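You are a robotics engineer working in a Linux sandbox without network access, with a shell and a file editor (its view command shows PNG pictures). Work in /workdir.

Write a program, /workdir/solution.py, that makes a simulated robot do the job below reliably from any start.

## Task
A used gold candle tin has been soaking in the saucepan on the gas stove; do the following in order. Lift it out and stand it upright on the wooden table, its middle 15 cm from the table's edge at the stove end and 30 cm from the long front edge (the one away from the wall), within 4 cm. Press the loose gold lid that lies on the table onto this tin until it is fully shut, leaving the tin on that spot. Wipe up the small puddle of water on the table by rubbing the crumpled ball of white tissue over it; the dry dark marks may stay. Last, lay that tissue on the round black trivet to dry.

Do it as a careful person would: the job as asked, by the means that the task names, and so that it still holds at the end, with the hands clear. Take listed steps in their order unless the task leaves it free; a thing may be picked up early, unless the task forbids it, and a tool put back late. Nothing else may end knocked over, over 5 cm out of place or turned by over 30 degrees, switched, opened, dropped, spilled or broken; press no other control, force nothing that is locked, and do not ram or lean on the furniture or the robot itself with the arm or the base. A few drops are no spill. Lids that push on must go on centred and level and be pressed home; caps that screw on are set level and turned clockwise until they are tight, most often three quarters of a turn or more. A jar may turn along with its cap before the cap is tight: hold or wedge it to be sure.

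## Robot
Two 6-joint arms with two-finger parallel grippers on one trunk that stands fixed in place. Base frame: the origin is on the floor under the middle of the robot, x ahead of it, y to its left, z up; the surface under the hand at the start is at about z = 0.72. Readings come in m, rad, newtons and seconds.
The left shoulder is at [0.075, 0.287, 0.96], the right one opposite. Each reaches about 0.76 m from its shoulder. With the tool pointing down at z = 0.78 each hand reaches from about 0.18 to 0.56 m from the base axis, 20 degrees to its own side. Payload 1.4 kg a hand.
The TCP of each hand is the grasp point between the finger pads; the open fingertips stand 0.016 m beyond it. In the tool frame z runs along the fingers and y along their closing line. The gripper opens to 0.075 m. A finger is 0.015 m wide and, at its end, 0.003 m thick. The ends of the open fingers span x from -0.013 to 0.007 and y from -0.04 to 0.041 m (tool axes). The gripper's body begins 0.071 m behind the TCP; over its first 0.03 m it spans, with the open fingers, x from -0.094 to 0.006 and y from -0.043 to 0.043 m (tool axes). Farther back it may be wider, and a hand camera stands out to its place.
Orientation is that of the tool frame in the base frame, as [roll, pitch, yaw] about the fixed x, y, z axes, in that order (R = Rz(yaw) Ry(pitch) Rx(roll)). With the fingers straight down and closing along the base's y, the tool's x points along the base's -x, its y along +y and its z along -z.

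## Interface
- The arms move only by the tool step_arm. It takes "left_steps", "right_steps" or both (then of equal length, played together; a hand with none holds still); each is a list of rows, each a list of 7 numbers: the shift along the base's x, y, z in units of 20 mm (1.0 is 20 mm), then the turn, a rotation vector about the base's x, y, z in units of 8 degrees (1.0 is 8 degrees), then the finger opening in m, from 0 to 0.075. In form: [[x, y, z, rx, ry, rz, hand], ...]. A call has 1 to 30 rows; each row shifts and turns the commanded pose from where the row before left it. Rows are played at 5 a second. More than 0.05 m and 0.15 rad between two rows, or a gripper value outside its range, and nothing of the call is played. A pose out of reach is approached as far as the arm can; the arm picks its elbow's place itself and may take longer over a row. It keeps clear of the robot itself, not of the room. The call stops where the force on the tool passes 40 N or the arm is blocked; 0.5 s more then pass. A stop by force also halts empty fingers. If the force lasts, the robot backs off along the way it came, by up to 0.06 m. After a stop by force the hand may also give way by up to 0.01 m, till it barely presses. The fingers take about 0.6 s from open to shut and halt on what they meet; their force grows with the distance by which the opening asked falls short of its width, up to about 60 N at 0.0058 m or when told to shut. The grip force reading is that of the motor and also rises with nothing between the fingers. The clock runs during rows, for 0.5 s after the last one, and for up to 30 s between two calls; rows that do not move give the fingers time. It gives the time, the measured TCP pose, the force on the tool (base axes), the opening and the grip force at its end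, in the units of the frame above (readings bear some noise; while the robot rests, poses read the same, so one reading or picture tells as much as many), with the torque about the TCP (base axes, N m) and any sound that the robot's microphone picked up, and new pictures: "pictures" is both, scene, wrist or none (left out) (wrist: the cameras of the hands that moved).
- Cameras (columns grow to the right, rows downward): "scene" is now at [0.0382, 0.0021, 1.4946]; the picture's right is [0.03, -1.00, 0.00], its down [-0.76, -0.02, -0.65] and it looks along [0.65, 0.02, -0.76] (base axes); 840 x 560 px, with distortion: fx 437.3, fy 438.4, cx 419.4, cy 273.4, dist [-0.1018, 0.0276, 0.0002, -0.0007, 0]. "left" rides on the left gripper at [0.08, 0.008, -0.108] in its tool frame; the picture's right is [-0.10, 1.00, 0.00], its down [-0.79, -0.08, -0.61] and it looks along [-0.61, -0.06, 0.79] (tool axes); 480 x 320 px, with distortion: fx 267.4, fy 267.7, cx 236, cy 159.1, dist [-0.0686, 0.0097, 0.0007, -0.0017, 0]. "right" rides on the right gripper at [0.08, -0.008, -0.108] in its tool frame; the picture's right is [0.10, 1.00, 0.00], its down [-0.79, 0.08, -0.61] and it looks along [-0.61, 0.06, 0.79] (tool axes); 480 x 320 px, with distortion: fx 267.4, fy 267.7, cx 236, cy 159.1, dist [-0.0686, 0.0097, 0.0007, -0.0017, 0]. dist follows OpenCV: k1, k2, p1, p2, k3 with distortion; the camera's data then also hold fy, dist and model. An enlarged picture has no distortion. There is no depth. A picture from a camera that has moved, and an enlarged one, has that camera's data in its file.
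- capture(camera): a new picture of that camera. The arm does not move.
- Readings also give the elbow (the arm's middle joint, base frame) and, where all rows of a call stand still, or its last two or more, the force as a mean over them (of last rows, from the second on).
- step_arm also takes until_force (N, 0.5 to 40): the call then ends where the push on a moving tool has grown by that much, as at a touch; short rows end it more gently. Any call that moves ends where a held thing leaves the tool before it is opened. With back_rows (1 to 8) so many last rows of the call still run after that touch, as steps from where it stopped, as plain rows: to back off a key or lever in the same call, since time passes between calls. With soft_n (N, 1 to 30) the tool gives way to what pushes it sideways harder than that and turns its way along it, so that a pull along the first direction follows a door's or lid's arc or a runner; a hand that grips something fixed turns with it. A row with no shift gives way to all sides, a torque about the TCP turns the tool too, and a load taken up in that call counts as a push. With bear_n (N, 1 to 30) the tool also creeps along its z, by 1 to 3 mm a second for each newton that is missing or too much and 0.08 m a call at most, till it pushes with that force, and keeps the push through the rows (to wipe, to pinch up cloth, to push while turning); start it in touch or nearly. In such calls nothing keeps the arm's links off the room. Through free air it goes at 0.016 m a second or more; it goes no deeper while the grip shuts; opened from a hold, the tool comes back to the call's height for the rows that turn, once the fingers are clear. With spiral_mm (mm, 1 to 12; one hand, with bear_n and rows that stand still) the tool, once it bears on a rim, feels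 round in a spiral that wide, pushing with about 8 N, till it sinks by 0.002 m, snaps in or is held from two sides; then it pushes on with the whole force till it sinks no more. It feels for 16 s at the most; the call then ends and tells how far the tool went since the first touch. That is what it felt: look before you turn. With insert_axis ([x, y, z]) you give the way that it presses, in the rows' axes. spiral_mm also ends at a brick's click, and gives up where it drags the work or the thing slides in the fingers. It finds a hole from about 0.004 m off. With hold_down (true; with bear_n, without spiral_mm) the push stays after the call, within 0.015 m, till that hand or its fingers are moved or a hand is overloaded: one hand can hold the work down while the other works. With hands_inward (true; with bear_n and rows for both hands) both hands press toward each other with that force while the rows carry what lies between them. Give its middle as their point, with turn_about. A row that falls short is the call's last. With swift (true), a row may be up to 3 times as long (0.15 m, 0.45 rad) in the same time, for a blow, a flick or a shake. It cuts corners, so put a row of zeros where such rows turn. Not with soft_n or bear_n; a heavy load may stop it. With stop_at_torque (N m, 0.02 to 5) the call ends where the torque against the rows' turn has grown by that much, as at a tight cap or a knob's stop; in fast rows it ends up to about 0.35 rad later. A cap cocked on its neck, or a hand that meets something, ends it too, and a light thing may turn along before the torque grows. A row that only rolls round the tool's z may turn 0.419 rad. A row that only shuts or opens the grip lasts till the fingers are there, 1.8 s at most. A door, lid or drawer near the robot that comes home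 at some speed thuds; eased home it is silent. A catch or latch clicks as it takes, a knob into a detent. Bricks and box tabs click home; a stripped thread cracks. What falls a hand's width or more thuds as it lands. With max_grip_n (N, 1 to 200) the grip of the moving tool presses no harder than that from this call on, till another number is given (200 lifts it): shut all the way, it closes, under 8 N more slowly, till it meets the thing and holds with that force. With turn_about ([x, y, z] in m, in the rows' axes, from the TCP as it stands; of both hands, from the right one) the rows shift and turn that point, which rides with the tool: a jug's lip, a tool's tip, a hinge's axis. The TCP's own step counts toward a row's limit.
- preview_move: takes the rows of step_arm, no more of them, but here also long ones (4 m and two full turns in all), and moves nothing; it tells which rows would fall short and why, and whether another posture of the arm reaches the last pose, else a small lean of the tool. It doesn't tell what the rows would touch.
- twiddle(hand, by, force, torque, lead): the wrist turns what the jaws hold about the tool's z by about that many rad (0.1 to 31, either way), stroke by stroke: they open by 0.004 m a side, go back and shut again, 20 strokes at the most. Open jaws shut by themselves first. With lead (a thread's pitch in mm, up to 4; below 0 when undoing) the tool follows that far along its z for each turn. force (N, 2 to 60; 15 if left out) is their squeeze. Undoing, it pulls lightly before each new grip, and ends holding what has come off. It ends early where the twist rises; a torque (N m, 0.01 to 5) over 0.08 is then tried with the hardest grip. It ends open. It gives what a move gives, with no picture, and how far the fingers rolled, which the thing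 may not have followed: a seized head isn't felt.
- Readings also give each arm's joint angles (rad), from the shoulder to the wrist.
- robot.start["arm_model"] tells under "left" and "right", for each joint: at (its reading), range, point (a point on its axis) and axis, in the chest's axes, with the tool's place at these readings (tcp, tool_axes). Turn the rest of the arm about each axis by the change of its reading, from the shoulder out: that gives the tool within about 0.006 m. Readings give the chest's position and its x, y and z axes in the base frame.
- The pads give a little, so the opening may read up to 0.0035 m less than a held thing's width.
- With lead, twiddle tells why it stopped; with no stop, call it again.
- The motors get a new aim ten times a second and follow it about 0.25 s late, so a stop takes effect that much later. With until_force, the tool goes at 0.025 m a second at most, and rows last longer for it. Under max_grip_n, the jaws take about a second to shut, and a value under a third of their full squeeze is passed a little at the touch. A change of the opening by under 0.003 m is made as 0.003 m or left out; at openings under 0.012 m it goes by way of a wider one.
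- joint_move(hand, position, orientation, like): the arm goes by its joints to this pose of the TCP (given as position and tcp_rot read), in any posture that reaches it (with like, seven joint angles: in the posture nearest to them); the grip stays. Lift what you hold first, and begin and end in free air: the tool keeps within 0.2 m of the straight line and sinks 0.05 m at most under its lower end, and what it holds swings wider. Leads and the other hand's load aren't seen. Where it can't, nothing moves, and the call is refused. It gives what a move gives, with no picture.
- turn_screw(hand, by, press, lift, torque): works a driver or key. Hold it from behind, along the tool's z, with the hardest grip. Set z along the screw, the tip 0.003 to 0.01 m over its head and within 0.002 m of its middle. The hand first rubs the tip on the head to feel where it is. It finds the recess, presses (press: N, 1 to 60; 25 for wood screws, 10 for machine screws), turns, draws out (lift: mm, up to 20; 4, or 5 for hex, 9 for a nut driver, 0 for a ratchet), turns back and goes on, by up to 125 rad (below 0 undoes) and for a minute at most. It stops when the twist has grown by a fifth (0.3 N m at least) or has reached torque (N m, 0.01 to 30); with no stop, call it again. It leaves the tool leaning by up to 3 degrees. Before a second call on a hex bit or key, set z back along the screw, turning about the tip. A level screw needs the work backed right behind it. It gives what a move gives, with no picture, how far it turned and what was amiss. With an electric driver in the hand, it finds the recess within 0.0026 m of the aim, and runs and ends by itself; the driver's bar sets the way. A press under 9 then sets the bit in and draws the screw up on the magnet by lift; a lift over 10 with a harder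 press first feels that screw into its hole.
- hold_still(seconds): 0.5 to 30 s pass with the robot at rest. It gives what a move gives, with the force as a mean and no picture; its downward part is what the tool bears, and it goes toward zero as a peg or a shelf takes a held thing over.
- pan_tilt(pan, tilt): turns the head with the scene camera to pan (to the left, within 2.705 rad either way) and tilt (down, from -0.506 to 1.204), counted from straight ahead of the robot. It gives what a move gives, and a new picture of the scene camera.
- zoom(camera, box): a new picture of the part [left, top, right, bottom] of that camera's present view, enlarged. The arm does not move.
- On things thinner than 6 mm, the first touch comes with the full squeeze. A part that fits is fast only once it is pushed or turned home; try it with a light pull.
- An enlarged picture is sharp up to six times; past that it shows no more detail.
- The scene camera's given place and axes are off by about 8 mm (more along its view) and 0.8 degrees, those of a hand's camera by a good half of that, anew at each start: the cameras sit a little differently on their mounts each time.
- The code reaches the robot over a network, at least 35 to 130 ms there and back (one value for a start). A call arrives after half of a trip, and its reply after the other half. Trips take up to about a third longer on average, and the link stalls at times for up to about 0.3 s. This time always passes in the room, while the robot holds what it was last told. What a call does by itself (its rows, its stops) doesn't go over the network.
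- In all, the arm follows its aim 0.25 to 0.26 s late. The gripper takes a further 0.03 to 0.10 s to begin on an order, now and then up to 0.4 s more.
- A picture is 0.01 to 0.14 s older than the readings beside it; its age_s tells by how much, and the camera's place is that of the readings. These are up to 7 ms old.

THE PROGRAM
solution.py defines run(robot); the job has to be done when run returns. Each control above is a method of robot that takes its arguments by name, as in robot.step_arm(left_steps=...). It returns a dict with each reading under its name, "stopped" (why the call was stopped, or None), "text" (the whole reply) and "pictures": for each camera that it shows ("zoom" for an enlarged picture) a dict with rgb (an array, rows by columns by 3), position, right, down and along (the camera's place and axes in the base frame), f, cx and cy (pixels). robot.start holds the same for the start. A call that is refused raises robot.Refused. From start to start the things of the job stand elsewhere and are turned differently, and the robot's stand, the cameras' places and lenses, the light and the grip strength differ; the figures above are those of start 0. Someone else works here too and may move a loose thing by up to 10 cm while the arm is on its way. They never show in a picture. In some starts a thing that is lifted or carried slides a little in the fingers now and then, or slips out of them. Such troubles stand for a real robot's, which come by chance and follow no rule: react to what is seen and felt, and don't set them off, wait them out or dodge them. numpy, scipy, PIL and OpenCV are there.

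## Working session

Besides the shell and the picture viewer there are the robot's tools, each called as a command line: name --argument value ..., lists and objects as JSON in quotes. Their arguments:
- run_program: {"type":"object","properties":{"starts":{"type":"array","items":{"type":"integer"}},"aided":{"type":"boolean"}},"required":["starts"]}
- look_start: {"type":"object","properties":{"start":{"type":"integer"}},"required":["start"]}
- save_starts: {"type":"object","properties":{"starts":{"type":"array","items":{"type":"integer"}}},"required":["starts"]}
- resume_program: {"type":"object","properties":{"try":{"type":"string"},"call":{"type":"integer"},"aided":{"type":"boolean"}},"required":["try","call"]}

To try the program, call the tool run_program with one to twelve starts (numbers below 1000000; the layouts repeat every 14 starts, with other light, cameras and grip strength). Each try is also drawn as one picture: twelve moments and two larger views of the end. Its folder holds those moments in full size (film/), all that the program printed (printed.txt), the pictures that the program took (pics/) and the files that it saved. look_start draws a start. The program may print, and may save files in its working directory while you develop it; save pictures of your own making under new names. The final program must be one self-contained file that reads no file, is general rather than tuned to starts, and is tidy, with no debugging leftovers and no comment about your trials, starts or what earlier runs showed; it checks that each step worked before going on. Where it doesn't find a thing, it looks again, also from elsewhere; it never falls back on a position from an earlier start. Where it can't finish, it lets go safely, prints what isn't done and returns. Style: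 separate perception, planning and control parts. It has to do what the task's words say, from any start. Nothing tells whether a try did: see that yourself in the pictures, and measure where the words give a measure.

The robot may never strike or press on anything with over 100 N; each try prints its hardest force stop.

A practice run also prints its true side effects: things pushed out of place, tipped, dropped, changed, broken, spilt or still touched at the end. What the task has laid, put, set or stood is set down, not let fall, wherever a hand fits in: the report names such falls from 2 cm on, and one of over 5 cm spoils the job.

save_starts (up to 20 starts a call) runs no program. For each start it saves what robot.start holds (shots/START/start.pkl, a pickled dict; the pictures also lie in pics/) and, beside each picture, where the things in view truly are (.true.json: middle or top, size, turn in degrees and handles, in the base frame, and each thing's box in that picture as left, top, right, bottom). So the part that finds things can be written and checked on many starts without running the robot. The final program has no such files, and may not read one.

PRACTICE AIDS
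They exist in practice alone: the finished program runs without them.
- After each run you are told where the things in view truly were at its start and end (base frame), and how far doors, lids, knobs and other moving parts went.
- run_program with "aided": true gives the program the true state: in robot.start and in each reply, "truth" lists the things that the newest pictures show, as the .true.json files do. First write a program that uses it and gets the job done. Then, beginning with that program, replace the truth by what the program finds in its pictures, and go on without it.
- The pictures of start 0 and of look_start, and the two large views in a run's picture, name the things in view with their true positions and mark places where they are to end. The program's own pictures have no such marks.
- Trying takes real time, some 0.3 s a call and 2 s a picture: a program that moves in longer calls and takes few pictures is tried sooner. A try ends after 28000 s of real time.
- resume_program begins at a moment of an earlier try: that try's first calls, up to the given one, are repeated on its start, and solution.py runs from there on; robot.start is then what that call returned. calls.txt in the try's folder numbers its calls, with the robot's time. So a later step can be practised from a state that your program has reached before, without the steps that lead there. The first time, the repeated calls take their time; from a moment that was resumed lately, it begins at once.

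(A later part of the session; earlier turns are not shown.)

```bash
cd /workdir; cat src/a_head.py src/b_view.py
```

```text
"""Lift a candle tin out of a saucepan, lid it, wipe up a puddle and lay the tissue on the trivet.

Parts: geometry, perception (pictures -> places), planning (places -> hand poses),
control (hand poses -> motor rows) and the job, which ties them together.
Lengths are in metres, angles in radians, places in the robot's base frame.
"""
from collections import Counter
from contextlib import suppress
from dataclasses import dataclass
from typing import Callable

import cv2
import numpy as np
from scipy import ndimage
from scipy.optimize import least_squares
from scipy.spatial.transform import Rotation

TABLE_Z = 0.72
TIN_RADIUS, TIN_HEIGHT = 0.034, 0.054
RIM_RADIUS = 0.033
LID_RADIUS, LID_HEIGHT = 0.0355, 0.012
PAN_RADIUS, PAN_FLOOR_Z, PAN_RIM_Z, HANDLE_END = 0.090, 0.748, 0.829, 0.24
TRIVET_RADIUS, TRIVET_HEIGHT = 0.09, 0.018
TISSUE_Z = TABLE_Z + 0.01
TISSUE_LEAD = 0.03  # how far the middle of the pinched tissue lies ahead of the fingertips
WIPED_RADIUS = 0.13  # how far from the puddle's middle the rubbing may spread water
SPOT_FROM_END, SPOT_FROM_FRONT = 0.15, 0.30
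EDGING = 0.009  # how far inside the table's white edge its wood seems to end
# Colours as (tint, tolerance); see tints().
WOOD_TINT = (0.0, 0.0, -0.1), (0.10, 0.20, 0.6)
LID_TINT = (0.21, 0.43, 0.06), (0.08, 0.17, 0.4)
WATER_TINT = (0.10, 0.33, -0.02), (0.08, 0.17, 0.25)
OPEN = 0.075
TIP = np.array([0.007, 0.0, 0.016])  # the fingertips' corner on the camera's side, tool frame
UP = np.array([0.0, 0.0, 1.0])


class Setback(Exception):
    """A step did not work out; the job looks again and decides what to do next."""


# ----------------------------------------------------------------------------------------------
# Geometry
# ----------------------------------------------------------------------------------------------

def unit(v):
    return v / np.linalg.norm(v, axis=-1, keepdims=True)


def turn(rotvec):
    return Rotation.from_rotvec(rotvec).as_matrix()


def rotvec(matrix):
    return Rotation.from_matrix(matrix).as_rotvec()


def angle_between(a, b):
    return float(np.arctan2(np.linalg.norm(np.cross(a, b)), a @ b))


def align(a, b):
    """The least rotation that takes direction a to direction b."""
    axis = np.cross(a, b)
    size = np.linalg.norm(axis)
    return np.eye(3) if size < 1e-9 else turn(axis / size * angle_between(a, b))


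def at_height(point, z):
    return np.array([point[0], point[1], z])


def flat_distance(a, b):
    return float(np.hypot(a[0] - b[0], a[1] - b[1]))


def heading(yaw):
    return np.array([np.cos(yaw), np.sin(yaw), 0.0])


def tool_axes(yaw, tilt):
    """Fingers that close level and lean by tilt from straight down toward the heading yaw."""
    return turn(UP * yaw) @ turn([0.0, -tilt, 0.0]) @ np.diag([-1.0, 1.0, -1.0])


@dataclass
class Ring:
    """A circle in space; support is the share of its outline that a picture showed."""
    centre: np.ndarray
    normal: np.ndarray
    radius: float
    support: float = 0.0

    def spokes(self, count):
        t = np.linspace(0, 2 * np.pi, count, endpoint=False)
        return np.c_[np.cos(t), np.sin(t), 0 * t] @ align(UP, self.normal).T

    def points(self, count):
        return self.centre + self.radius * self.spokes(count)

    def shifted(self, by):
        return Ring(self.centre + by, self.normal, self.radius, self.support)

    def in_tool(self, place, axes):
        return Ring((self.centre - place) @ axes, self.normal @ axes, self.radius, self.support)

    def in_base(self, place, axes):
        return Ring(place + axes @ self.centre, axes @ self.normal, self.radius, self.support)


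# ----------------------------------------------------------------------------------------------
# Perception
# ----------------------------------------------------------------------------------------------

class View:
    """A picture with its lens and the camera's place (axes: rows right, down, along)."""

    def __init__(self, picture, position=None, axes=None):
        self.rgb = np.asarray(picture["rgb"], np.float32)
        self.size = np.array(self.rgb.shape[1::-1])
        self.position = np.array(picture["position"] if position is None else position, float)
        if axes is None:
            axes = Rotation.from_matrix([picture["right"], picture["down"], picture["along"]]).as_matrix()
        self.axes = axes
        self.focal = np.array([picture["f"], picture.get("fy", picture["f"])], float)
        self.middle = np.array([picture["cx"], picture["cy"]], float)
        self.dist = np.array(picture.get("dist", np.zeros(5)), float)

    def project(self, points):
        local = (np.asarray(points) - self.position) @ self.axes.T
        x, y = np.moveaxis(local[..., :2] / np.maximum(local[..., 2:], 1e-3), -1, 0)
        if self.dist.any():
            k1, k2, p1, p2, k3 = self.dist
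            r2 = np.minimum(x * x + y * y, 2.0)
            gain = 1 + r2 * (k1 + r2 * (k2 + r2 * k3))
            x, y = (x * gain + 2 * p1 * x * y + p2 * (r2 + 2 * x * x),
                    y * gain + 2 * p2 * x * y + p1 * (r2 + 2 * y * y))
        return np.stack([x, y], -1) * self.focal + self.middle

    def rays(self, pixels):
        pixels = np.asarray(pixels, float)
        flat = ((pixels - self.middle) / self.focal).reshape(-1, 1, 2)
        flat = cv2.undistortPoints(flat, np.eye(3), self.dist).reshape(pixels.shape)
        return unit(np.concatenate([flat, np.ones(flat.shape[:-1] + (1,))], -1) @ self.axes)

    def on_level(self, pixels, z):
        rays = self.rays(pixels)
        return self.position + rays * (z - self.position[2]) / rays[..., 2:]

    def inside(self, pixels, margin=0):
        return np.all((pixels >= margin) & (pixels <= self.size - 1 - margin), axis=-1)

    def pixel_size(self, point):
        return float((point - self.position) @ self.axes[2]) / self.focal[0]

    def box_around(self, points, margin=0.0):
        """A zoom box of the picture's own shape that holds the points."""
        pixels = self.project(points)
        low, high = pixels.min(0), pixels.max(0)
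        share = np.clip(((high - low) * (1 + margin) / self.size).max(), 1 / 6, 1.0)
        span = share * self.size
        corner = np.clip((low + high - span) / 2, 0, self.size - span)
        return [int(v) for v in np.r_[corner, corner + span]]


def blur(image, sigma):
    return cv2.GaussianBlur(image, (0, 0), sigma)


def sample(image, pixels):
    return ndimage.map_coordinates(image, [pixels[..., 1], pixels[..., 0]], order=1, mode="nearest")


def derivative(image, du, dv):
    return cv2.Sobel(image.astype(np.float32), cv2.CV_32F, du, dv, scale=1 / 8 if du + dv == 1 else 1 / 4)


class StepEdges:
    """Answers where a quantity falls off in a given direction, as at the border of a bright patch."""

    def __init__(self, image, contrast, sigma=1.2):
        smooth = blur(image / contrast, sigma) * sigma * np.sqrt(2 * np.pi)
        self.maps = [-derivative(smooth, 1, 0), -derivative(smooth, 0, 1)]

    @staticmethod
    def weights(normals):
        return [normals[..., 0], normals[..., 1]]


class LineEdges:
    """Answers where a thin bright line runs across a given direction."""

    def __init__(self, image, contrast, sigma):
        smooth = blur(image / contrast, sigma) * 2 * sigma ** 2
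        uu, uv, vv = (-derivative(smooth, *order) for order in ((2, 0), (1, 1), (0, 2)))
        self.maps = [uu, uv, vv]

    @staticmethod
    def weights(normals):
        u, v = normals[..., 0], normals[..., 1]
        return [u * u, 2 * u * v, v * v]


def outline(view, ring, count):
    """The ring's pixels and, at each, the direction that points out of the ring."""
    pixels = view.project(ring.points(count))
    along = np.roll(pixels, -1, 0) - np.roll(pixels, 1, 0)
    normals = unit(np.c_[along[:, 1], -along[:, 0]] + 1e-9)
    return pixels, normals * np.sign(np.sum(normals * (pixels - pixels.mean(0))))


def leaned(normal, a, b):
    return align(UP, normal) @ unit(np.array([a, b, 1.0]))


def ring_candidates(view, edges, guess, across, along, lean, keep=6):
    """The best places for the ring on a grid across and along the line of sight."""
    sight = unit(guess.centre - view.position)
    side = unit(np.cross(sight, view.axes[1]))
    distance = np.linalg.norm(guess.centre - view.position)
    step = max(guess.radius / 18, 2 * view.pixel_size(guess.centre))
    spread = 2 * int(np.ceil(0.7 * step / view.pixel_size(guess.centre))) + 1
    directions = np.array([heading(a)[:2] for a in np.arange(16) * np.pi / 8])
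    votes = np.array([cv2.dilate(np.clip(sum(float(w) * m for w, m in zip(edges.weights(d), edges.maps)), 0, 1),
                                 np.ones((spread, spread), np.uint8)) for d in directions])
    votes = np.pad(votes, ((0, 0), (1, 1), (1, 1)))

    def span(limit, pitch):
        return np.linspace(-limit, limit, 2 * int(round(limit / pitch)) + 1) if limit > pitch / 2 else [0.0]

    a, b, c = (g.reshape(-1, 1) for g in np.meshgrid(
        span(across, step), span(across, step), span(along, step * distance / guess.radius)))
    centres = guess.centre + a * side + b * np.cross(sight, side) + c * sight
    found = []
    for tip in span(lean, 0.07):
        ring = Ring(guess.centre, turn(side * tip) @ guess.normal, guess.radius)
        bins = np.argmax(outline(view, ring, 48)[1] @ directions.T, axis=1)
        pixels = view.project(centres[:, None] + ring.radius * ring.spokes(48))
        u, v = np.moveaxis(np.clip(np.rint(pixels) + 1, 0, view.size + 1).astype(int), -1, 0)
        scores = votes[bins, v, u].mean(1)
        found += [Ring(centres[i], ring.normal, ring.radius, scores[i]) for i in np.argsort(-scores)[:200]]
    best = []
    for ring in sorted(found, key=lambda r: -r.support):
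        if len(best) < keep and all(np.linalg.norm(np.cross(ring.centre - r.centre, sight)) > 1.5 * step for r in best):
            best.append(ring)
    return best, spread


def refine_ring(view, edges, ring, guess, along, lean, window):
    """Pulls the ring onto the nearest edges; the guess holds what the picture leaves open."""
    count = 120
    sight = unit(guess.centre - view.position)

    def shifted(x):
        return Ring(ring.centre + x[:3], leaned(ring.normal, x[3], x[4]), ring.radius)

    def residuals(trial):
        return np.r_[np.sum((view.project(trial.points(count)) - targets) * normals, axis=1),
                     (trial.normal - guess.normal) / max(lean, 1e-3),
                     (trial.centre - guess.centre) @ sight / max(along, 1e-4)]

    for reach in (window, 0.6 * window + 1, 3.0, 2.0):
        pixels, normals = outline(view, ring, count)
        offsets = np.linspace(-reach, reach, 2 * int(4 * reach) + 1)
        probes = pixels[:, None] + offsets[:, None] * normals[:, None]
        answer = sum(w[:, None] * sample(m, probes) for w, m in zip(edges.weights(normals), edges.maps))
        peak = answer.argmax(1)
        strength = np.clip(answer.max(1), 0, 1) * view.inside(pixels, 3) * (peak > 0) * (peak < len(offsets) - 1)
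        targets = pixels + offsets[peak, None] * normals
        start = residuals(ring)
        slopes = np.array([residuals(shifted(x)) - start for x in np.eye(5) * 1e-4]).T / 1e-4
        misses = start
        for scale in reach * np.array([1.0, 0.6, 0.4, 0.25, 0.25]):
            weights = np.r_[strength / (1 + (misses[:count] / scale) ** 2), np.ones(4)]
            x = -np.linalg.solve(slopes.T * weights @ slopes + np.eye(5), slopes.T * weights @ start)
            misses = start + slopes @ x
        ring = shifted(x)
        ring.support = float(np.mean(strength * np.exp(-0.5 * misses[:count] ** 2)))
    return ring


def fit_ring(view, edges, guess, across, along, lean):
    """The ring of the guess's size that the picture supports best, within the given limits of the guess."""
    candidates, spread = ring_candidates(view, edges, guess, across, along, lean)
    return max((refine_ring(view, edges, ring, guess, along, lean, spread) for ring in candidates),
               key=lambda ring: ring.support)


def tints(rgb):
    """Greenness, blueness and lightness as logarithms, all zero for the wood in this camera's colour cast."""
    r, g, b = np.moveaxis(blur(rgb, 0.8) + 6, -1, 0)
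    tint = np.log(np.dstack([g / r, b / r, r + g + b]))
    wood = (r > 66) & (r < 255) & (g < 0.88 * r) & (g > 0.6 * r) & (b < 0.75 * g) & (b > 0.3 * r)
    return tint - (np.median(tint[wood], 0) if wood.mean() > 0.02 else np.log([0.72, 0.45, 380.0])).astype(np.float32)


def lid_edges(view, _place):
    """The lid's top is much paler than the wood, which its side mirrors."""
    return StepEdges(np.clip(tints(view.rgb) @ [1.0, 0.5, 0.0], -0.1, 0.55), 0.22)


def rim_edges(view, place):
    """The tin's rolled rim shows as a thin bright line."""
    brightness = np.log(view.rgb[..., :2].mean(-1) + 25)
    return LineEdges(brightness, 0.10, float(np.clip(0.0004 / view.pixel_size(place), 1.0, 2.2)))


@dataclass
class Kind:
    """A round thing that is known by the ring on its top.

    It is gripped sink below that ring, with the part of the pads that lies lead beyond the TCP.
    """
    name: str
    edges: Callable
    radius: float
    width: float
    height: float
    sink: float
    lead: float


OPEN_TIN = Kind("tin", rim_edges, RIM_RADIUS, 2 * TIN_RADIUS, TIN_HEIGHT, 0.013, 0.004)
LID = Kind("lid", lid_edges, LID_RADIUS, 2 * LID_RADIUS, LID_HEIGHT, 0.002, 0.011)
LIDDED_TIN = Kind("lidded tin", lid_edges, LID_RADIUS, 2 * LID_RADIUS, TIN_HEIGHT + 0.002, 0.008, 0.004)


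def camera_from_fingertips(view, gap):
    """The hand camera's true place in the tool frame, from the open fingertips seen against the wood.

    The view is in tool axes. Returns None unless both tips show cleanly.
    """
    pitch = 0.0001
    xs, ys = np.arange(0.020, -0.016, -pitch), np.arange(-0.06, 0.06, pitch)
    grid = np.stack(np.broadcast_arrays(xs[:, None], ys[None, :], TIP[2]), -1)
    warmth = sample(blur(view.rgb[..., 0] - 0.6 * view.rgb[..., 2], 1.0), view.project(grid))
    apexes, faces = [], []
    for sign in (-1, 1):
        near = (sign * ys > gap / 2 - 0.013) & (sign * ys < gap / 2 + 0.02)
        patch, across = warmth[:, near][:, ::sign], ys[near][::sign]
        dark, bright = np.percentile(patch[-60:], 15), np.median(patch[:120])
        labels, _ = ndimage.label(ndimage.binary_opening(patch < (dark + bright) / 2, iterations=2))
        sizes = np.bincount(labels[-20:].ravel(), minlength=2)
        finger = labels == 1 + sizes[1:].argmax()
        top = finger.any(1).argmax()
        if bright - dark < 20 or not 5 < top < len(xs) - 100:
            return None
        inner = across[finger[top + 30:top + 90].argmax(1)]
        if np.ptp(inner) > 0.002 or not 0.002 < finger[top + 25].sum() * pitch < 0.007:
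            return None
        apexes.append(xs[top])
        faces.append(np.median(inner))
    if abs(apexes[0] - apexes[1]) > 0.002:
        return None
    seen = np.array([np.mean(apexes), np.mean(faces), TIP[2]])
    return TIP - (seen - view.position) * gap / (faces[1] - faces[0])
```

```bash
cd /workdir; cat src/c_scene.py
```

```text
class TopView:
    """A picture redrawn from straight above on one level, with each place's tint against the wood."""

    def __init__(self, view, middle, half_size, pitch):
        self.pitch = pitch
        steps = np.arange(-half_size, half_size, pitch)
        self.points = middle + np.stack(np.broadcast_arrays(steps[:, None], steps[None, :], 0.0), -1)
        pixels = view.project(self.points).astype(np.float32)
        self.seen = view.inside(pixels) & ((self.points - view.position) @ view.axes[2] > 0.02)
        sharp = blur(view.rgb, max(0.4 * pitch / view.pixel_size(middle), 0.3))
        rgb = cv2.remap(sharp, pixels[..., 0], pixels[..., 1], cv2.INTER_LINEAR) * self.seen[..., None]
        self.tint = tints(rgb)
        self.wood = self.like(WOOD_TINT) > 0.5

    def like(self, colour):
        """From 0 to 1, how near each place's tint is to the colour (its tint and its tolerance)."""
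        tint, tolerance = colour
        return self.seen / (1 + np.sum(((self.tint - tint) / tolerance) ** 2, -1) ** 2)

    def ring_mean(self, image, inner, outer):
        """At each place, the image's mean between the two distances from it."""
        steps = np.arange(-np.ceil(outer / self.pitch), np.ceil(outer / self.pitch) + 1) * self.pitch
        distance = np.hypot(steps[:, None], steps)
        kernel = ((distance >= inner) & (distance <= outer)).astype(np.float32)
        return cv2.filter2D(image.astype(np.float32), -1, kernel / kernel.sum(), borderType=cv2.BORDER_CONSTANT)

    def best(self, score):
        index = np.unravel_index(score.argmax(), score.shape)
        return self.points[index], float(score[index])

    def patches(self, mask, least_area, greatest_area):
        """The mask's connected parts with an area in the range."""
        labels, count = ndimage.label(mask)
        areas = np.bincount(labels.ravel(), minlength=count + 1) * self.pitch ** 2
        found = []
        for label in 1 + np.flatnonzero((areas[1:] > least_area) & (areas[1:] < greatest_area)):
            part = ndimage.binary_fill_holes(labels == label)
            distance = cv2.distanceTransform((~part).astype(np.uint8), cv2.DIST_L2, 3) * self.pitch
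            border = (distance > 0.005) & (distance < 0.012)
            found.append(Patch(self.points[part], part.sum() * self.pitch ** 2, float(self.wood[border].mean())))
        return found


@dataclass
class Patch:
    """A flat outline on a level; alone is the share of its border that is bare wood."""
    points: np.ndarray
    area: float
    alone: float

    @property
    def centre(self):
        return self.points.mean(0)

    def width(self, direction):
        return float(np.ptp(self.points @ direction))


@dataclass
class Table:
    """The corner between the stove end and the front edge, and the ways into the top from each."""
    corner: np.ndarray
    from_end: np.ndarray
    from_front: np.ndarray

    @property
    def spot(self):
        return self.corner + SPOT_FROM_END * self.from_end + SPOT_FROM_FRONT * self.from_front

    def holds(self, points, margin=0.0):
        return np.minimum((points - self.corner) @ self.from_end, (points - self.corner) @ self.from_front) > margin


@dataclass
class Pan:
    rim: Ring
    handle: np.ndarray


def whole_top(view, z):
    return TopView(view, np.array([0.6, -0.05, z]), 0.62, 0.002)


def find_pan(view):
    """The saucepan: a bright, grey ring with a darker inside, and a strip that leads away from it."""
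    top = whole_top(view, PAN_RIM_Z)
    light = top.tint[..., 2]
    rim, wall = (top.ring_mean(light, PAN_RADIUS + a, PAN_RADIUS + b) for a, b in ((-0.003, 0.003), (-0.016, -0.008)))
    grey = top.ring_mean(top.tint[..., 1] > 0.6, PAN_RADIUS - 0.003, PAN_RADIUS + 0.003)
    outside = top.ring_mean(light, PAN_RADIUS + 0.009, PAN_RADIUS + 0.016)
    centre, score = top.best(np.minimum(rim - wall, rim - outside) * grey ** 2)
    if score < 0.12:
        return None
    ways = np.array([heading(a) for a in np.radians(np.arange(0, 360, 1.5))])[:, None]
    line = centre + ways * np.linspace(PAN_RADIUS + 0.03, HANDLE_END - 0.03, 30)[:, None]
    tint = tints(view.rgb)
    left, middle, right = (np.stack([sample(tint[..., c], view.project(line + np.cross(UP, ways) * offset))
                                     for c in range(3)], -1) for offset in (0.026, 0.0, -0.026))
    stands_out = np.minimum(np.abs(middle - left), np.abs(middle - right)) - np.abs(left - right)
    return Pan(Ring(centre, UP, PAN_RADIUS, score), ways[np.median(stands_out @ [1, 1, 0.3], 1).argmax(), 0])


def find_table(top, pan):
    """The table's straight edge that has the pan beyond it, and the longest one square to that."""
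    labels, count = ndimage.label(ndimage.binary_opening(top.wood, iterations=2))
    if count == 0:
        return None
    wood = ndimage.binary_fill_holes(labels == 1 + np.bincount(labels.ravel())[1:].argmax())
    border = top.points[wood & ~ndimage.binary_erosion(wood) & ndimage.binary_erosion(top.seen, iterations=3)]
    inner = top.points[wood][::20]

    def edge(angle):
        inward = heading(angle)
        limit = np.percentile(inner @ inward, 0.3)
        depth = border @ inward
        counts, bins = np.histogram(depth, np.arange(limit - 0.03, limit + 0.012, 0.002))
        counts = np.convolve(counts, [1, 2, 1], "same")
        on_edge = depth[np.abs(depth - bins[counts.argmax()] - 0.001) < 0.004]
        return counts.max() * top.pitch / 2, inward, on_edge.mean() if len(on_edge) else limit

    angles = np.radians(np.arange(0, 360, 0.5))
    edges = [edge(angle) for angle in angles]
    ends = [e for e in edges if 0 < e[2] - pan.rim.centre @ e[1] < 0.3]
    if not ends:
        return None
    end = max(ends, key=lambda e: e[0])
    front = max((e for e in edges if abs(e[1] @ end[1]) < 0.06), key=lambda e: e[0])
    if min(end[0], front[0]) < 0.12:
        return None
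    corner = np.linalg.solve([end[1][:2], front[1][:2]], [end[2] - EDGING, front[2] - EDGING])
    return Table(at_height(corner, TABLE_Z), end[1], front[1])


def find_gold_discs(view, table, z):
    """Pale gold discs of the lid's size with bare wood round them; the other tins show a wall and a label."""
    top = whole_top(view, z)
    gold = top.ring_mean(top.like(LID_TINT), 0, LID_RADIUS - 0.005)
    bare = top.ring_mean(top.like(WOOD_TINT), LID_RADIUS + 0.003, LID_RADIUS + 0.014)
    centre, score = top.best(gold * bare * table.holds(top.points))
    return [centre] if score > 0.35 else []


def find_hollows(view, table):
    """Places at the height of the tin's rim where its grey inside may show against the wood."""
    top = whole_top(view, TABLE_Z + TIN_HEIGHT)
    grey = ndimage.binary_opening(top.seen & ~top.wood, iterations=2) & table.holds(top.points, -0.03)
    return [patch.centre for patch in top.patches(grey, 0.0005, 0.006) if patch.alone > 0.4]


def gold_share(view, ring):
    """How much of the ring's inside has the colour of the lid's top."""
    top = TopView(view, ring.centre, 0.08, 0.001)
    return float(top.like(LID_TINT)[np.linalg.norm(top.points - ring.centre, axis=-1) < 0.7 * ring.radius].mean())


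def find_trivet(view, table):
    """A black ring of the trivet's size on the wood."""
    top = whole_top(view, TABLE_Z + TRIVET_HEIGHT)
    black = (top.tint[..., 2] < -0.45) & (top.tint[..., 1] > 0.35) & top.seen
    rim = top.ring_mean(black, TRIVET_RADIUS - 0.008, TRIVET_RADIUS - 0.002)
    outside = top.ring_mean(black, TRIVET_RADIUS + 0.006, TRIVET_RADIUS + 0.016)
    centre, score = top.best((rim - outside) * table.holds(top.points, 0.03))
    return Ring(centre, UP, TRIVET_RADIUS, score) if score > 0.45 else None


def across_bars(view, trivet):
    """The level direction in which the trivet's bars follow one another."""
    top = TopView(view, trivet.centre, 0.55 * TRIVET_RADIUS, 0.001)
    slopes = np.stack(np.gradient(top.tint[..., 2]), -1).reshape(-1, 2)
    return at_height(np.linalg.eigh(slopes.T @ slopes)[1][:, -1], 0.0)


def papery(tint):
    """Where the tint is that of the tissue: white when dry, light grey when wet."""
    return (tint[..., 1] > 0.55) & (tint[..., 2] > -0.3)


def paper_patches(top, greatest_area):
    return top.patches(ndimage.binary_opening(papery(top.tint) & top.seen), 0.0002, greatest_area)


def find_tissue(top, table, trivet, near):
    """Of the small white patches that lie by themselves or on the trivet, the one nearest to a place."""
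    def cost(patch):
        on_trivet = trivet is not None and flat_distance(patch.centre, trivet.centre) < TRIVET_RADIUS + 0.03
        return flat_distance(patch.centre, near) + (0.0 if on_trivet else 0.5 * (1 - patch.alone))

    balls = [patch for patch in paper_patches(top, 0.007)
             if table.holds(patch.centre, 0.01) and flat_distance(patch.centre, table.spot) < 0.55
             and all(0.012 < patch.width(heading(a)) < 0.13 for a in np.arange(4) * np.pi / 4)]
    return min((patch for patch in balls if cost(patch) < 0.55), key=cost, default=None)


def tissue_ahead(view, expected):
    """The middle of the tissue as a low camera sees it near the expected place, or None."""
    balls = paper_patches(TopView(view, expected, 0.08, 0.001), 0.02)
    if not balls:
        return None
    rays = min(balls, key=lambda patch: flat_distance(patch.centre, expected) / patch.area).points - view.position
    sight = np.sum(rays / np.linalg.norm(rays, axis=1, keepdims=True) ** 4, 0)
    return view.position + sight * (expected[2] - view.position[2]) / sight[2]


def tissue_aside(view, fingertips, yaw):
    """How far to the left the tissue lies that trails on the table ahead of the fingertips."""
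    patches = paper_patches(TopView(view, fingertips + 0.03 * heading(yaw), 0.065, 0.001), 0.02)
    points = np.vstack([fingertips] + [patch.points for patch in patches])
    aside = (points - fingertips) @ heading(yaw + np.pi / 2)
    return float(np.clip(0.4 * (aside.min() + aside.max()), -0.02, 0.02))


def find_water(top, table, least_area):
    """The wet patches: as bright as the wood round them but greyer."""
    wet = ndimage.binary_opening(top.like(WATER_TINT) > 0.5) & table.holds(top.points, 0.01)
    return [patch for patch in top.patches(wet, least_area, 0.008) if patch.alone > 0.8]


def find_film(view, scene, middle, radius, tin):
    """The places within the radius where water still stands; wood that is merely damp keeps its colour."""
    top = TopView(view, middle, radius, 0.0005)
    blueness = top.tint[..., 1]
    wet = ndimage.binary_opening((blueness > 0.18) & (blueness < 0.5) & (top.tint[..., 2] > -0.6), iterations=2)
    points = top.points[wet & top.seen]
    keep = (np.linalg.norm(points - middle, axis=1) < radius) & scene.table.holds(points, 0.015)
    for z in np.linspace(TABLE_Z, tin.centre[2], 5):
        hidden = view.on_level(view.project(at_height(tin.centre, z)), TABLE_Z)
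        keep &= np.linalg.norm(points - hidden, axis=1) > tin.radius + 0.01
    return Patch(points[keep], keep.sum() * top.pitch ** 2, 1.0)


def find_clutter(top, table):
    """The places on the table where something other than bare wood or water shows."""
    covered = ndimage.binary_opening(top.seen & ~top.wood & (top.like(WATER_TINT) < 0.2), iterations=3)
    return top.points[::3, ::3][(covered & table.holds(top.points, 0.015))[::3, ::3]]


@dataclass
class Scene:
    """One picture of the whole work place and the large things in it."""
    view: View
    top: TopView
    table: Table
    pan: Pan
    trivet: Ring


class Lookout:
    """The scene camera. What one head pose does not show is looked for from the next."""

    HEAD_POSES = (-0.1, 1.0), (0.15, 1.05), (-0.35, 0.9)

    def __init__(self, link):
        self.link = link
        self.scene = None

    def survey(self, pan, tilt):
        view = View(self.link.call("pan_tilt", pan=pan, tilt=tilt)["pictures"]["scene"])
        top = whole_top(view, TABLE_Z)
        saucepan = find_pan(view) or (self.scene and self.scene.pan)
        table = self.scene.table if self.scene else saucepan and find_table(top, saucepan)
        if table:
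            self.scene = Scene(view, top, table, saucepan, find_trivet(view, table))
        return bool(table)

    def find(self, what, finder):
        for pose in self.HEAD_POSES:
            found = self.survey(*pose) and finder()
            if found:
                return found
        raise Setback(f"{what} is nowhere to be seen")

    def enlarge(self, centre, radius):
        box = self.scene.view.box_around(Ring(centre, UP, radius).points(8))
        return View(self.link.call("zoom", camera="scene", box=box)["pictures"]["zoom"])

    def first_ring(self, guesses):
        """The kind and ring of the first (kind, place, doubt) that an enlarged picture bears out, or None."""
        for kind, place, doubt in guesses:
            view = self.enlarge(place, doubt + 0.05)
            ring = fit_ring(view, kind.edges(view, place), Ring(place, UP, kind.radius), doubt, 0.025, 0.08)
            ring.centre = view.on_level(view.project(ring.centre), place[2])
            if ring.support > 0.55 and (gold_share(view, ring) < 0.5) == (kind is OPEN_TIN):
                return kind, ring
        return None

    def tin(self, last_seen, may_be_lidded):
        """The tin's kind and ring, in the pan or on the table."""
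        def guesses():
            view, table = self.scene.view, self.scene.table
            if last_seen is not None and table.holds(last_seen):
                for kind in (LIDDED_TIN, OPEN_TIN) if may_be_lidded else (OPEN_TIN,):
                    yield kind, at_height(last_seen, TABLE_Z + kind.height), 0.04
            yield OPEN_TIN, at_height(self.scene.pan.rim.centre, PAN_FLOOR_Z + TIN_HEIGHT), 0.055
            for place in sorted(find_hollows(view, table), key=lambda p: flat_distance(p, table.spot))[:5]:
                yield OPEN_TIN, place, 0.04
            for place in find_gold_discs(view, table, TABLE_Z + LIDDED_TIN.height) if may_be_lidded else ():
                yield LIDDED_TIN, place, 0.02
        return self.find("the tin", lambda: self.first_ring(guesses()))

    def lid(self):
        def guesses():
            places = find_gold_discs(self.scene.view, self.scene.table, TABLE_Z + LID_HEIGHT)
            return [(LID, place, 0.02) for place in places]
        return self.find("the lid", lambda: self.first_ring(guesses()))[1]

    def tissue(self, near):
        def finder():
            table, trivet = self.scene.table, self.scene.trivet
            rough = find_tissue(whole_top(self.scene.view, TISSUE_Z), table, trivet, near)
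            return rough and find_tissue(TopView(self.enlarge(rough.centre, 0.08), rough.centre, 0.16, 0.001),
                                         table, trivet, rough.centre)
        return self.find("the tissue", finder)

    def puddle(self):
        return self.find("the puddle", lambda: max(find_water(self.scene.top, self.scene.table, 0.0003),
                                                   key=lambda patch: patch.area, default=None))

    def trivet(self):
        """The trivet's ring and the direction across its bars."""
        ring = self.find("the trivet", lambda: self.scene.trivet)
        return ring, across_bars(self.enlarge(ring.centre, TRIVET_RADIUS), ring)

    def film(self, middle, tin):
        """What water still stands round the place."""
        return find_film(self.enlarge(middle, WIPED_RADIUS), self.scene, middle, WIPED_RADIUS, tin)
```

```bash
cd /workdir; cat src/d_kin.py src/e_ctl.py
```

```text
# ----------------------------------------------------------------------------------------------
# Planning
# ----------------------------------------------------------------------------------------------

STANDOFF = 0.085  # from how far back along its fingers a hand takes its first look at a thing


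class Kinematics:
    """One arm's six moving joints, from the shoulder to the wrist."""

    ELBOW = 2

    def __init__(self, model, chest):
        limits = np.array(model["range"])
        self.moving = np.flatnonzero(limits[:, 1] > limits[:, 0])
        self.low, self.high = limits[self.moving].T
        self.zero = np.array(model["at"])[self.moving]
        self.points = np.array(model["point"])[self.moving] + chest
        self.axes = unit(np.array(model["axis"])[self.moving])
        self.tcp = np.array(model["tcp"]) + chest
        self.tool = Rotation.from_matrix(np.array(model["tool_axes"]).T).as_matrix()

    def forward(self, joints):
        """The tool's place and axes, and their change with each joint."""
        rotation, shift, points, axes = np.eye(3), np.zeros(3), [], []
        for point, axis, step in zip(self.points, self.axes, turn(self.axes * (joints - self.zero)[:, None])):
            points.append(rotation @ point + shift)
            axes.append(rotation @ axis)
            rotation = rotation @ step
            shift = points[-1] - rotation @ point
        place = rotation @ self.tcp + shift
        return place, rotation @ self.tool, np.c_[np.cross(axes, place - np.array(points)), axes].T

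    def inverse(self, place, axes, seed, margin=-0.03):
        """Joint angles for the pose that keep the margin from their limits, or None."""
        joints = np.array(seed, float)
        for _ in range(40):
            here, facing, jacobian = self.forward(joints)
            miss = np.r_[place - here, rotvec(axes @ facing.T)]
            if np.abs(miss).max() < 2e-5:
                fits = np.all(joints >= self.low + margin) and np.all(joints <= self.high - margin)
                return joints if fits else None
            step = np.linalg.solve(jacobian.T @ jacobian + 1e-5 * np.eye(6), jacobian.T @ miss)
            joints = np.clip(joints + step / max(1.0, np.abs(step).max() / 0.4), self.low - 0.03, self.high + 0.03)
        return None

    def bearing(self, place):
        """The heading from the shoulder to the place."""
        return float(np.arctan2(*(place - self.points[0])[1::-1]))

    def solve(self, place, axes, margin=0.05):
        """Joint angles for the pose in the elbow-up posture, or None."""
        swing = self.zero[0] + self.axes[0, 2] * (self.bearing(place) - self.bearing(self.points[3]))
        return self.inverse(place, axes, [swing, 0.7, 1.5, 0.6, np.pi / 2, 0.0], margin)

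    def within_reach(self, place, axes):
        """The place, drawn back toward the shoulder as far as it takes to leave the elbow bent."""
        for back in np.arange(0, 0.15, 0.005):
            nearer = place - back * heading(self.bearing(place))
            joints = self.solve(nearer, axes, 0.0)
            if joints is not None and joints[self.ELBOW] > 0.25:
                return nearer
        return place


def hand_outline():
    """Points on the open fingers, and on the gripper's body and camera, in the tool frame."""
    share = np.linspace(0, 1, 9)[:, None]
    fingers = [np.array(tip) * (1 - share) + np.array(base) * share
               for tip, base in (((0.007, 0.041, 0.016), (0.007, 0.06, -0.071)),
                                 ((-0.007, 0.041, 0.016), (-0.094, 0.08, -0.071)))]
    body = [(x, y, -0.071) for x in np.linspace(-0.094, 0.006, 5) for y in np.linspace(0, 0.075, 4)]
    stalk = [(x, 0.015, -0.101) for x in np.linspace(0.006, 0.089, 7)]
    camera = [(x, y, z) for x, z in ((0.07, -0.095), (0.089, -0.101), (0.102, -0.119)) for y in (0.0, 0.02)]
    return [np.r_[half, half * [1, -1, 1]] for half in (np.vstack(fingers), np.array(body + stalk + camera))]


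class Obstacles:
    """What stands in the hand's way, as upright columns given by their tops."""

    FINGERS, BODY = hand_outline()

    def __init__(self, tops):
        self.tops = np.vstack([np.zeros((1, 3))] + list(tops))

    def clearance(self, place, axes):
        """How far the hand in this pose stays from the columns, and its body from the table."""
        body = place + self.BODY @ axes.T
        apart = np.r_[body, place + self.FINGERS @ axes.T][:, None] - self.tops[
            np.linalg.norm((self.tops - place)[:, :2], axis=1) < 0.19]
        apart[..., 2] = np.maximum(apart[..., 2], 0)
        return float(np.linalg.norm(apart, axis=-1).min(initial=body[:, 2].min() - TABLE_Z))


def disc(centre, radius):
    """Points that fill a level disc."""
    return np.vstack([Ring(centre, UP, r).points(int(r / 0.0015) + 3) for r in np.arange(radius, 0, -0.012)])


def pan_tops(pan):
    reaches = np.arange(HANDLE_END, PAN_RADIUS, -0.008)[:, None]
    half_width = np.minimum(0.014, 0.5 * (HANDLE_END - reaches)) * np.cross(UP, pan.handle)
    return np.vstack([Ring(pan.rim.centre, UP, PAN_RADIUS + r).points(72) for r in (-0.005, 0.005)]
                     + [pan.rim.centre + pan.handle * reaches + side * half_width for side in (-1, 0, 1)])


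def obstacles_in(scene, others, without=None):
    """The pan, the trivet, the clutter and the other rings; the clutter round one place is left out."""
    clutter = find_clutter(scene.top, scene.table)
    rings = list(others) + ([scene.trivet] if scene.trivet else [])
    if without is not None:
        clutter = clutter[np.linalg.norm((clutter - without)[:, :2], axis=1) > 0.055]
    return Obstacles([clutter + UP * 0.015, pan_tops(scene.pan)] + [disc(ring.centre, ring.radius) for ring in rings])


def best_yaw(kinematics, obstacles, place, top, tilt):
    """The cost and heading of the best way to come to the place with this tilt, and to rise to the height top."""
    bearing = kinematics.bearing(place)
    if kinematics.solve(at_height(place, top), tool_axes(bearing, tilt)) is None:
        return np.inf, bearing
    options = []
    for swing in np.radians(np.arange(-50, 51, 5)):
        axes = tool_axes(bearing + swing, tilt)
        clearance = min(obstacles.clearance(place - back * axes[:, 2], axes) for back in (0.0, STANDOFF / 2, STANDOFF))
        options.append((max(0.0, (0.022 - clearance) / 0.006) ** 2 + (swing / 0.6) ** 2, bearing + swing))
    best = np.inf, bearing
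    for cost, yaw in sorted(options):
        if cost >= best[0]:
            break
        low, high = (kinematics.solve(at_height(place, z), tool_axes(yaw, tilt)) for z in (place[2] - 0.01, top))
        if low is not None and high is not None and high[kinematics.ELBOW] > 0.35:
            best = min(best, (cost + max(0.0, (1.1 - low[kinematics.ELBOW]) / 0.2) ** 2, yaw))
    return best


def plan_postures(kinematics, obstacles, places, top, least_tilt=np.radians(20)):
    """One tilt and a heading for each place: clear of things, and short of the arm's full stretch."""
    best = np.inf, None, None
    for tilt in np.arange(least_tilt, np.radians(53), np.radians(2)):
        if (tilt / 0.4) ** 2 < best[0]:
            costs, yaws = zip(*(best_yaw(kinematics, obstacles, place, top, tilt) for place in places))
            if sum(costs) + (tilt / 0.4) ** 2 < best[0]:
                best = sum(costs) + (tilt / 0.4) ** 2, tilt, yaws
    if best[1] is None:
        raise Setback(f"the hand does not reach {places[0].round(2)}")
    return best[1:]


def grip_pose(kind, ring, yaw, tilt):
    """The tool's place and axes with the pads on both sides of the thing."""
    axes = align(UP, ring.normal) @ tool_axes(yaw, tilt)
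    return ring.centre - kind.sink * ring.normal - kind.lead * axes[:, 2], axes


def carrying_pose(held, centre, normal, yaw):
    """The tool's place and axes that bring the held ring (tool frame) to this centre and normal."""
    axes = tool_axes(yaw, angle_between(held.normal, -UP))
    axes = align(axes @ held.normal, normal) @ axes
    return centre - axes @ held.centre, axes


def free_places(kinematics, scene, obstacles, farthest):
    """Dry places on the table, a hand's width apart and up to that far from the shoulder, the roomiest first."""
    places = np.array([at_height(kinematics.points[0], TABLE_Z) + reach * heading(yaw)
                       for reach in np.arange(0.32, farthest, 0.015) for yaw in np.arange(-1.2, 1.2, 0.04)])
    places = places[scene.table.holds(places, 0.08)]
    taken = np.vstack([obstacles.tops] + [patch.points[::4] for patch in find_water(scene.top, scene.table, 0.0003)])
    room = np.linalg.norm((places[:, None] - taken)[..., :2], axis=-1).min(1)
    chosen = []
    for place in places[np.argsort(-room)]:
        if all(flat_distance(place, other) > 0.06 for other in chosen):
            chosen.append(place)
    return chosen


def spiral(middle, inner, outer, turns):
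    """A level way that winds round the middle from one radius to another."""
    shares = np.linspace(0, 1, 12 * turns + 1)
    return np.array([middle + (inner + share * (outer - inner)) * heading(2 * np.pi * turns * share)
                     for share in shares])


def stroke(start, yaw, rubbed, table, rings, length=0.075):
    """A straight way from the start onto wood that is not rubbed yet, on which the tissue trails the fingers."""
    def merit(way):
        fresh = np.linalg.norm(way[:, None] - np.vstack(rubbed), axis=-1).min(1)
        room = min(flat_distance(way[-1], ring.centre) - ring.radius for ring in rings)
        return np.minimum(fresh, 0.05).mean() + min(room - 0.06, 0.0) - 0.1 * ~table.holds(way[-1], 0.06)

    steps = np.linspace(0, length, 10)[:, None]
    return max((start - steps * heading(yaw + swing) for swing in np.radians(np.arange(-80, 81, 10))), key=merit)


def wettest(film):
    """The place where the tissue covers the most of the film."""
    points = film.points[::len(film.points) // 500 + 1]
    near = np.linalg.norm(points[:, None] - points, axis=-1) < 0.02
    return points[near[near.sum(1).argmax()]].mean(0)


def keep_off(points, rings, margin):
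    """The points, moved as far as needed to stay a margin outside the rings."""
    for ring in rings:
        away = (points - ring.centre) * [1, 1, 0]
        points = points + unit(away) * np.maximum(ring.radius + margin - np.linalg.norm(away, axis=1), 0)[:, None]
    return points


# ----------------------------------------------------------------------------------------------
# Control
# ----------------------------------------------------------------------------------------------

class Link:
    """The robot's controls, remembering the newest readings."""

    def __init__(self, robot):
        self.robot = robot
        self.readings = robot.start
        self.sounds = ""

    def call(self, control, **arguments):
        try:
            reply = getattr(self.robot, control)(**arguments)
        except self.robot.Refused as refusal:
            raise Setback(f"{control} was refused: {refusal}") from refusal
        self.sounds += str(reply.get("heard") or "")
        if "left_position" in reply:
            self.readings = reply
        return reply


class Arm:
    """One soft arm. Each joint trails its aim by a friction band, which is learnt and made up for."""

    ROW_SHIFT, ROW_TURN = 0.02, np.radians(8)
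    BAND = np.array([0.002, 0.014, 0.010, 0.009, 0.003, 0.002])
    STIFFNESS = np.array([80.0, 80.0, 80.0, 40.0, 20.0, 20.0])
    LEAST_STEP = np.array([0.0004, 0.0008, 0.0012, 0.0015, 0.0015, 0.002])

    def __init__(self, link, side):
        self.link, self.side = link, side
        start = link.readings
        self.kinematics = Kinematics(start["arm_model"][side], np.array(start["chest position"]))
        self.aim = self.pose()
        self.sag, self.band = np.zeros(6), self.BAND.copy()
        self.opening = OPEN
        place, axes = self.pose()
        camera = View(start["pictures"][side])
        self.lens = start["pictures"][side]
        self.camera_place, self.camera_axes = (camera.position - place) @ axes, camera.axes @ axes
        self.calibrated = False

    def read(self, name):
        return np.array(self.link.readings[f"{self.side}_{name}"], float)

    def pose(self):
        return self.read("position"), Rotation.from_euler("xyz", self.read("tcp_rot")).as_matrix()

    def gap(self):
        return float(self.read("finger_gap"))

    def joints(self):
        read = self.read("joint angles")[self.kinematics.moving]
        matched = self.kinematics.inverse(*self.pose(), read)
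        return read if matched is None else matched

    def play(self, aims, **options):
        """Plays one row for each aimed pose; tells why the arm stopped, if it did."""
        rows = []
        for place, axes in aims:
            shift, swing = place - self.aim[0], rotvec(axes @ self.aim[1].T)
            parts = int(max(np.linalg.norm(shift) / 0.045, np.linalg.norm(swing) / 0.14)) + 1
            row = np.r_[shift / self.ROW_SHIFT, swing / self.ROW_TURN] / parts
            rows += [row.tolist() + [self.opening]] * parts
            self.aim = place, axes
        for first in range(0, len(rows), 30):
            reply = self.link.call("step_arm", **{f"{self.side}_steps": rows[first:first + 30]}, **options)
            if reply["stopped"]:
                self.aim, self.sag = self.pose(), np.zeros(6)
                return reply["stopped"]
        return None

    def move(self, place, axes, speed=0.12, straight=True, free=True):
        """Takes the tool to the pose, on a straight line or else by the shortest way of its joints."""
        here, facing = self.pose()
        start = self.joints()
        goal = self.kinematics.inverse(place, axes, start) if straight else self.kinematics.solve(place, axes, 0.0)
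        if goal is None:
            raise Setback(f"the {self.side} hand does not reach {place.round(3)}")
        swing = rotvec(axes @ facing.T)
        count = int(max(np.linalg.norm(place - here), 0.2 * np.linalg.norm(swing)) / (0.2 * speed)) + 1
        shares = np.linspace(0, 1, count + 1 + (count > 2))
        if count > 2:
            shares = 0.5 * shares + 0.25 * (1 - np.cos(np.pi * shares))
        path = [start]
        for share in shares[1:]:
            point = start + share * (goal - start)
            if straight:
                exact = self.kinematics.inverse(here + share * (place - here), turn(share * swing) @ facing, point)
                point = point if exact is None else exact
            path.append(point)
        return self.follow(path, free)

    def trace(self, corners, axes, speed):
        """Takes the tool through the places at an even speed without a halt."""
        corners = np.vstack([self.pose()[0], corners])
        lengths = np.r_[0, np.cumsum(np.linalg.norm(np.diff(corners, axis=0), axis=1))]
        stops = np.linspace(0, lengths[-1], int(lengths[-1] / (0.2 * speed)) + 2)[1:]
        path = [self.joints()]
        for place in np.stack([np.interp(stops, lengths, column) for column in corners.T], -1):
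            path.append(self.kinematics.inverse(place, axes, path[-1]))
            if path[-1] is None:
                raise Setback(f"the {self.side} hand does not reach {place.round(3)}")
        return self.follow(path, False)

    def follow(self, path, free):
        """Plays the joint angles, each joint led by its friction; a move in free air teaches that friction."""
        steps = np.diff(path, axis=0)
        ways = np.sign(steps) * (np.abs(steps) * len(steps) > self.LEAST_STEP)
        aims = np.array(path) + self.sag + self.band * np.vstack([ways[:1], ways])
        stopped = self.play([self.kinematics.forward(aim)[:2] for aim in aims])
        if free and not stopped:
            self.learn_friction(aims[-1], path[0], ways[-1], steps[-1] * len(steps))
        return stopped

    def learn_friction(self, aim, start, ways, pace):
        reached = self.joints()
        surprise = aim - reached - self.sag - self.band * ways
        slid = ((reached - start) * ways > 0.003) & (np.abs(pace) > 0.003)
        short = (surprise * ways > 0) & (ways != 0)
        surprise = np.clip(surprise, -0.03, 0.03) * np.where(slid, 1.0, 0.5 * short)
        self.sag += 0.35 * surprise
        self.band = np.clip(self.band + 0.1 * surprise * ways, 0.3 * self.BAND, 2.5 * self.BAND)

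    def go(self, place, axes, speed=0.12, straight=True, within=None):
        """A move through free air; with within, it is trimmed until the tool reads that near."""
        for _ in range(4):
            stopped = self.move(place, axes, speed, straight)
            if stopped:
                raise Setback(f"the {self.side} arm stopped: {stopped}")
            if within is None or np.linalg.norm(self.pose()[0] - place) < within:
                return

    def lift(self, height, speed=0.05):
        """Straight up; where the arm is too short for that, the last part leans back toward the shoulder."""
        place, axes = self.pose()
        top = self.kinematics.within_reach(place + height * UP, axes)
        if flat_distance(top, place) > 0.004:
            self.go(self.kinematics.within_reach(place + 0.7 * height * UP, axes), axes, speed)
        self.go(top, axes, speed)

    def touch_down(self, depth):
        """Lowers the tool in small steps until it rests on something, and takes the load off it."""
        start, axes = self.pose()
        heights = [start[2]]
        for drop in np.arange(0.008, depth + 0.016, 0.004):
            stopped = self.move(start - UP * drop, axes, 0.03, free=False)
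            heights.append(self.pose()[0][2])
            if stopped:
                raise Setback(f"the {self.side} arm stopped: {stopped}")
            if len(heights) > 3 and heights[-4] - heights[-1] < 0.003 and heights[-1] > start[2] - drop + 0.008:
                self.relax()
                return
        raise Setback(f"the {self.side} hand felt nothing under it")

    def bearing_aim(self, joints, force):
        """The aim with which the tool, resting on something at these joints, pushes with the force."""
        torques = self.kinematics.forward(joints)[2][:3].T @ force
        stretch = torques / self.STIFFNESS
        return self.kinematics.forward(joints + self.sag + stretch + np.clip(stretch, -self.band, self.band))[:2]

    def relax(self):
        """Takes the load off the joints without moving the tool."""
        self.play([self.kinematics.forward(self.joints() + self.sag)[:2]])

    def fingers(self, opening, **options):
        self.opening = opening
        self.play([self.aim] * 4, **options)
        return self.gap()

    def mounted(self, picture):
        place, axes = self.pose()
        return View(picture, place + axes @ self.camera_place, self.camera_axes @ axes.T)

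    def look(self, points=None, margin=0.3):
        """The hand camera's picture, enlarged round the points if any are given."""
        if points is None:
            return self.mounted(self.link.call("capture", camera=self.side)["pictures"][self.side])
        box = self.mounted(self.lens).box_around(points, margin)
        return self.mounted(self.link.call("zoom", camera=self.side, box=box)["pictures"]["zoom"])

    def calibrate_camera(self):
        """Finds how the hand camera sits on its mount, from the open fingertips."""
        place, axes = self.pose()
        corners = np.array([[x, y, TIP[2]] for x in (0.02, -0.016) for y in (-0.058, 0.058)])
        view = self.look(place + corners @ axes.T, 0.0)
        view.position, view.axes = self.camera_place, self.camera_axes
        found = camera_from_fingertips(view, self.gap())
        if found is not None and np.linalg.norm(found - self.camera_place) < 0.018:
            self.camera_place, self.calibrated = found, True
        return self.calibrated
```

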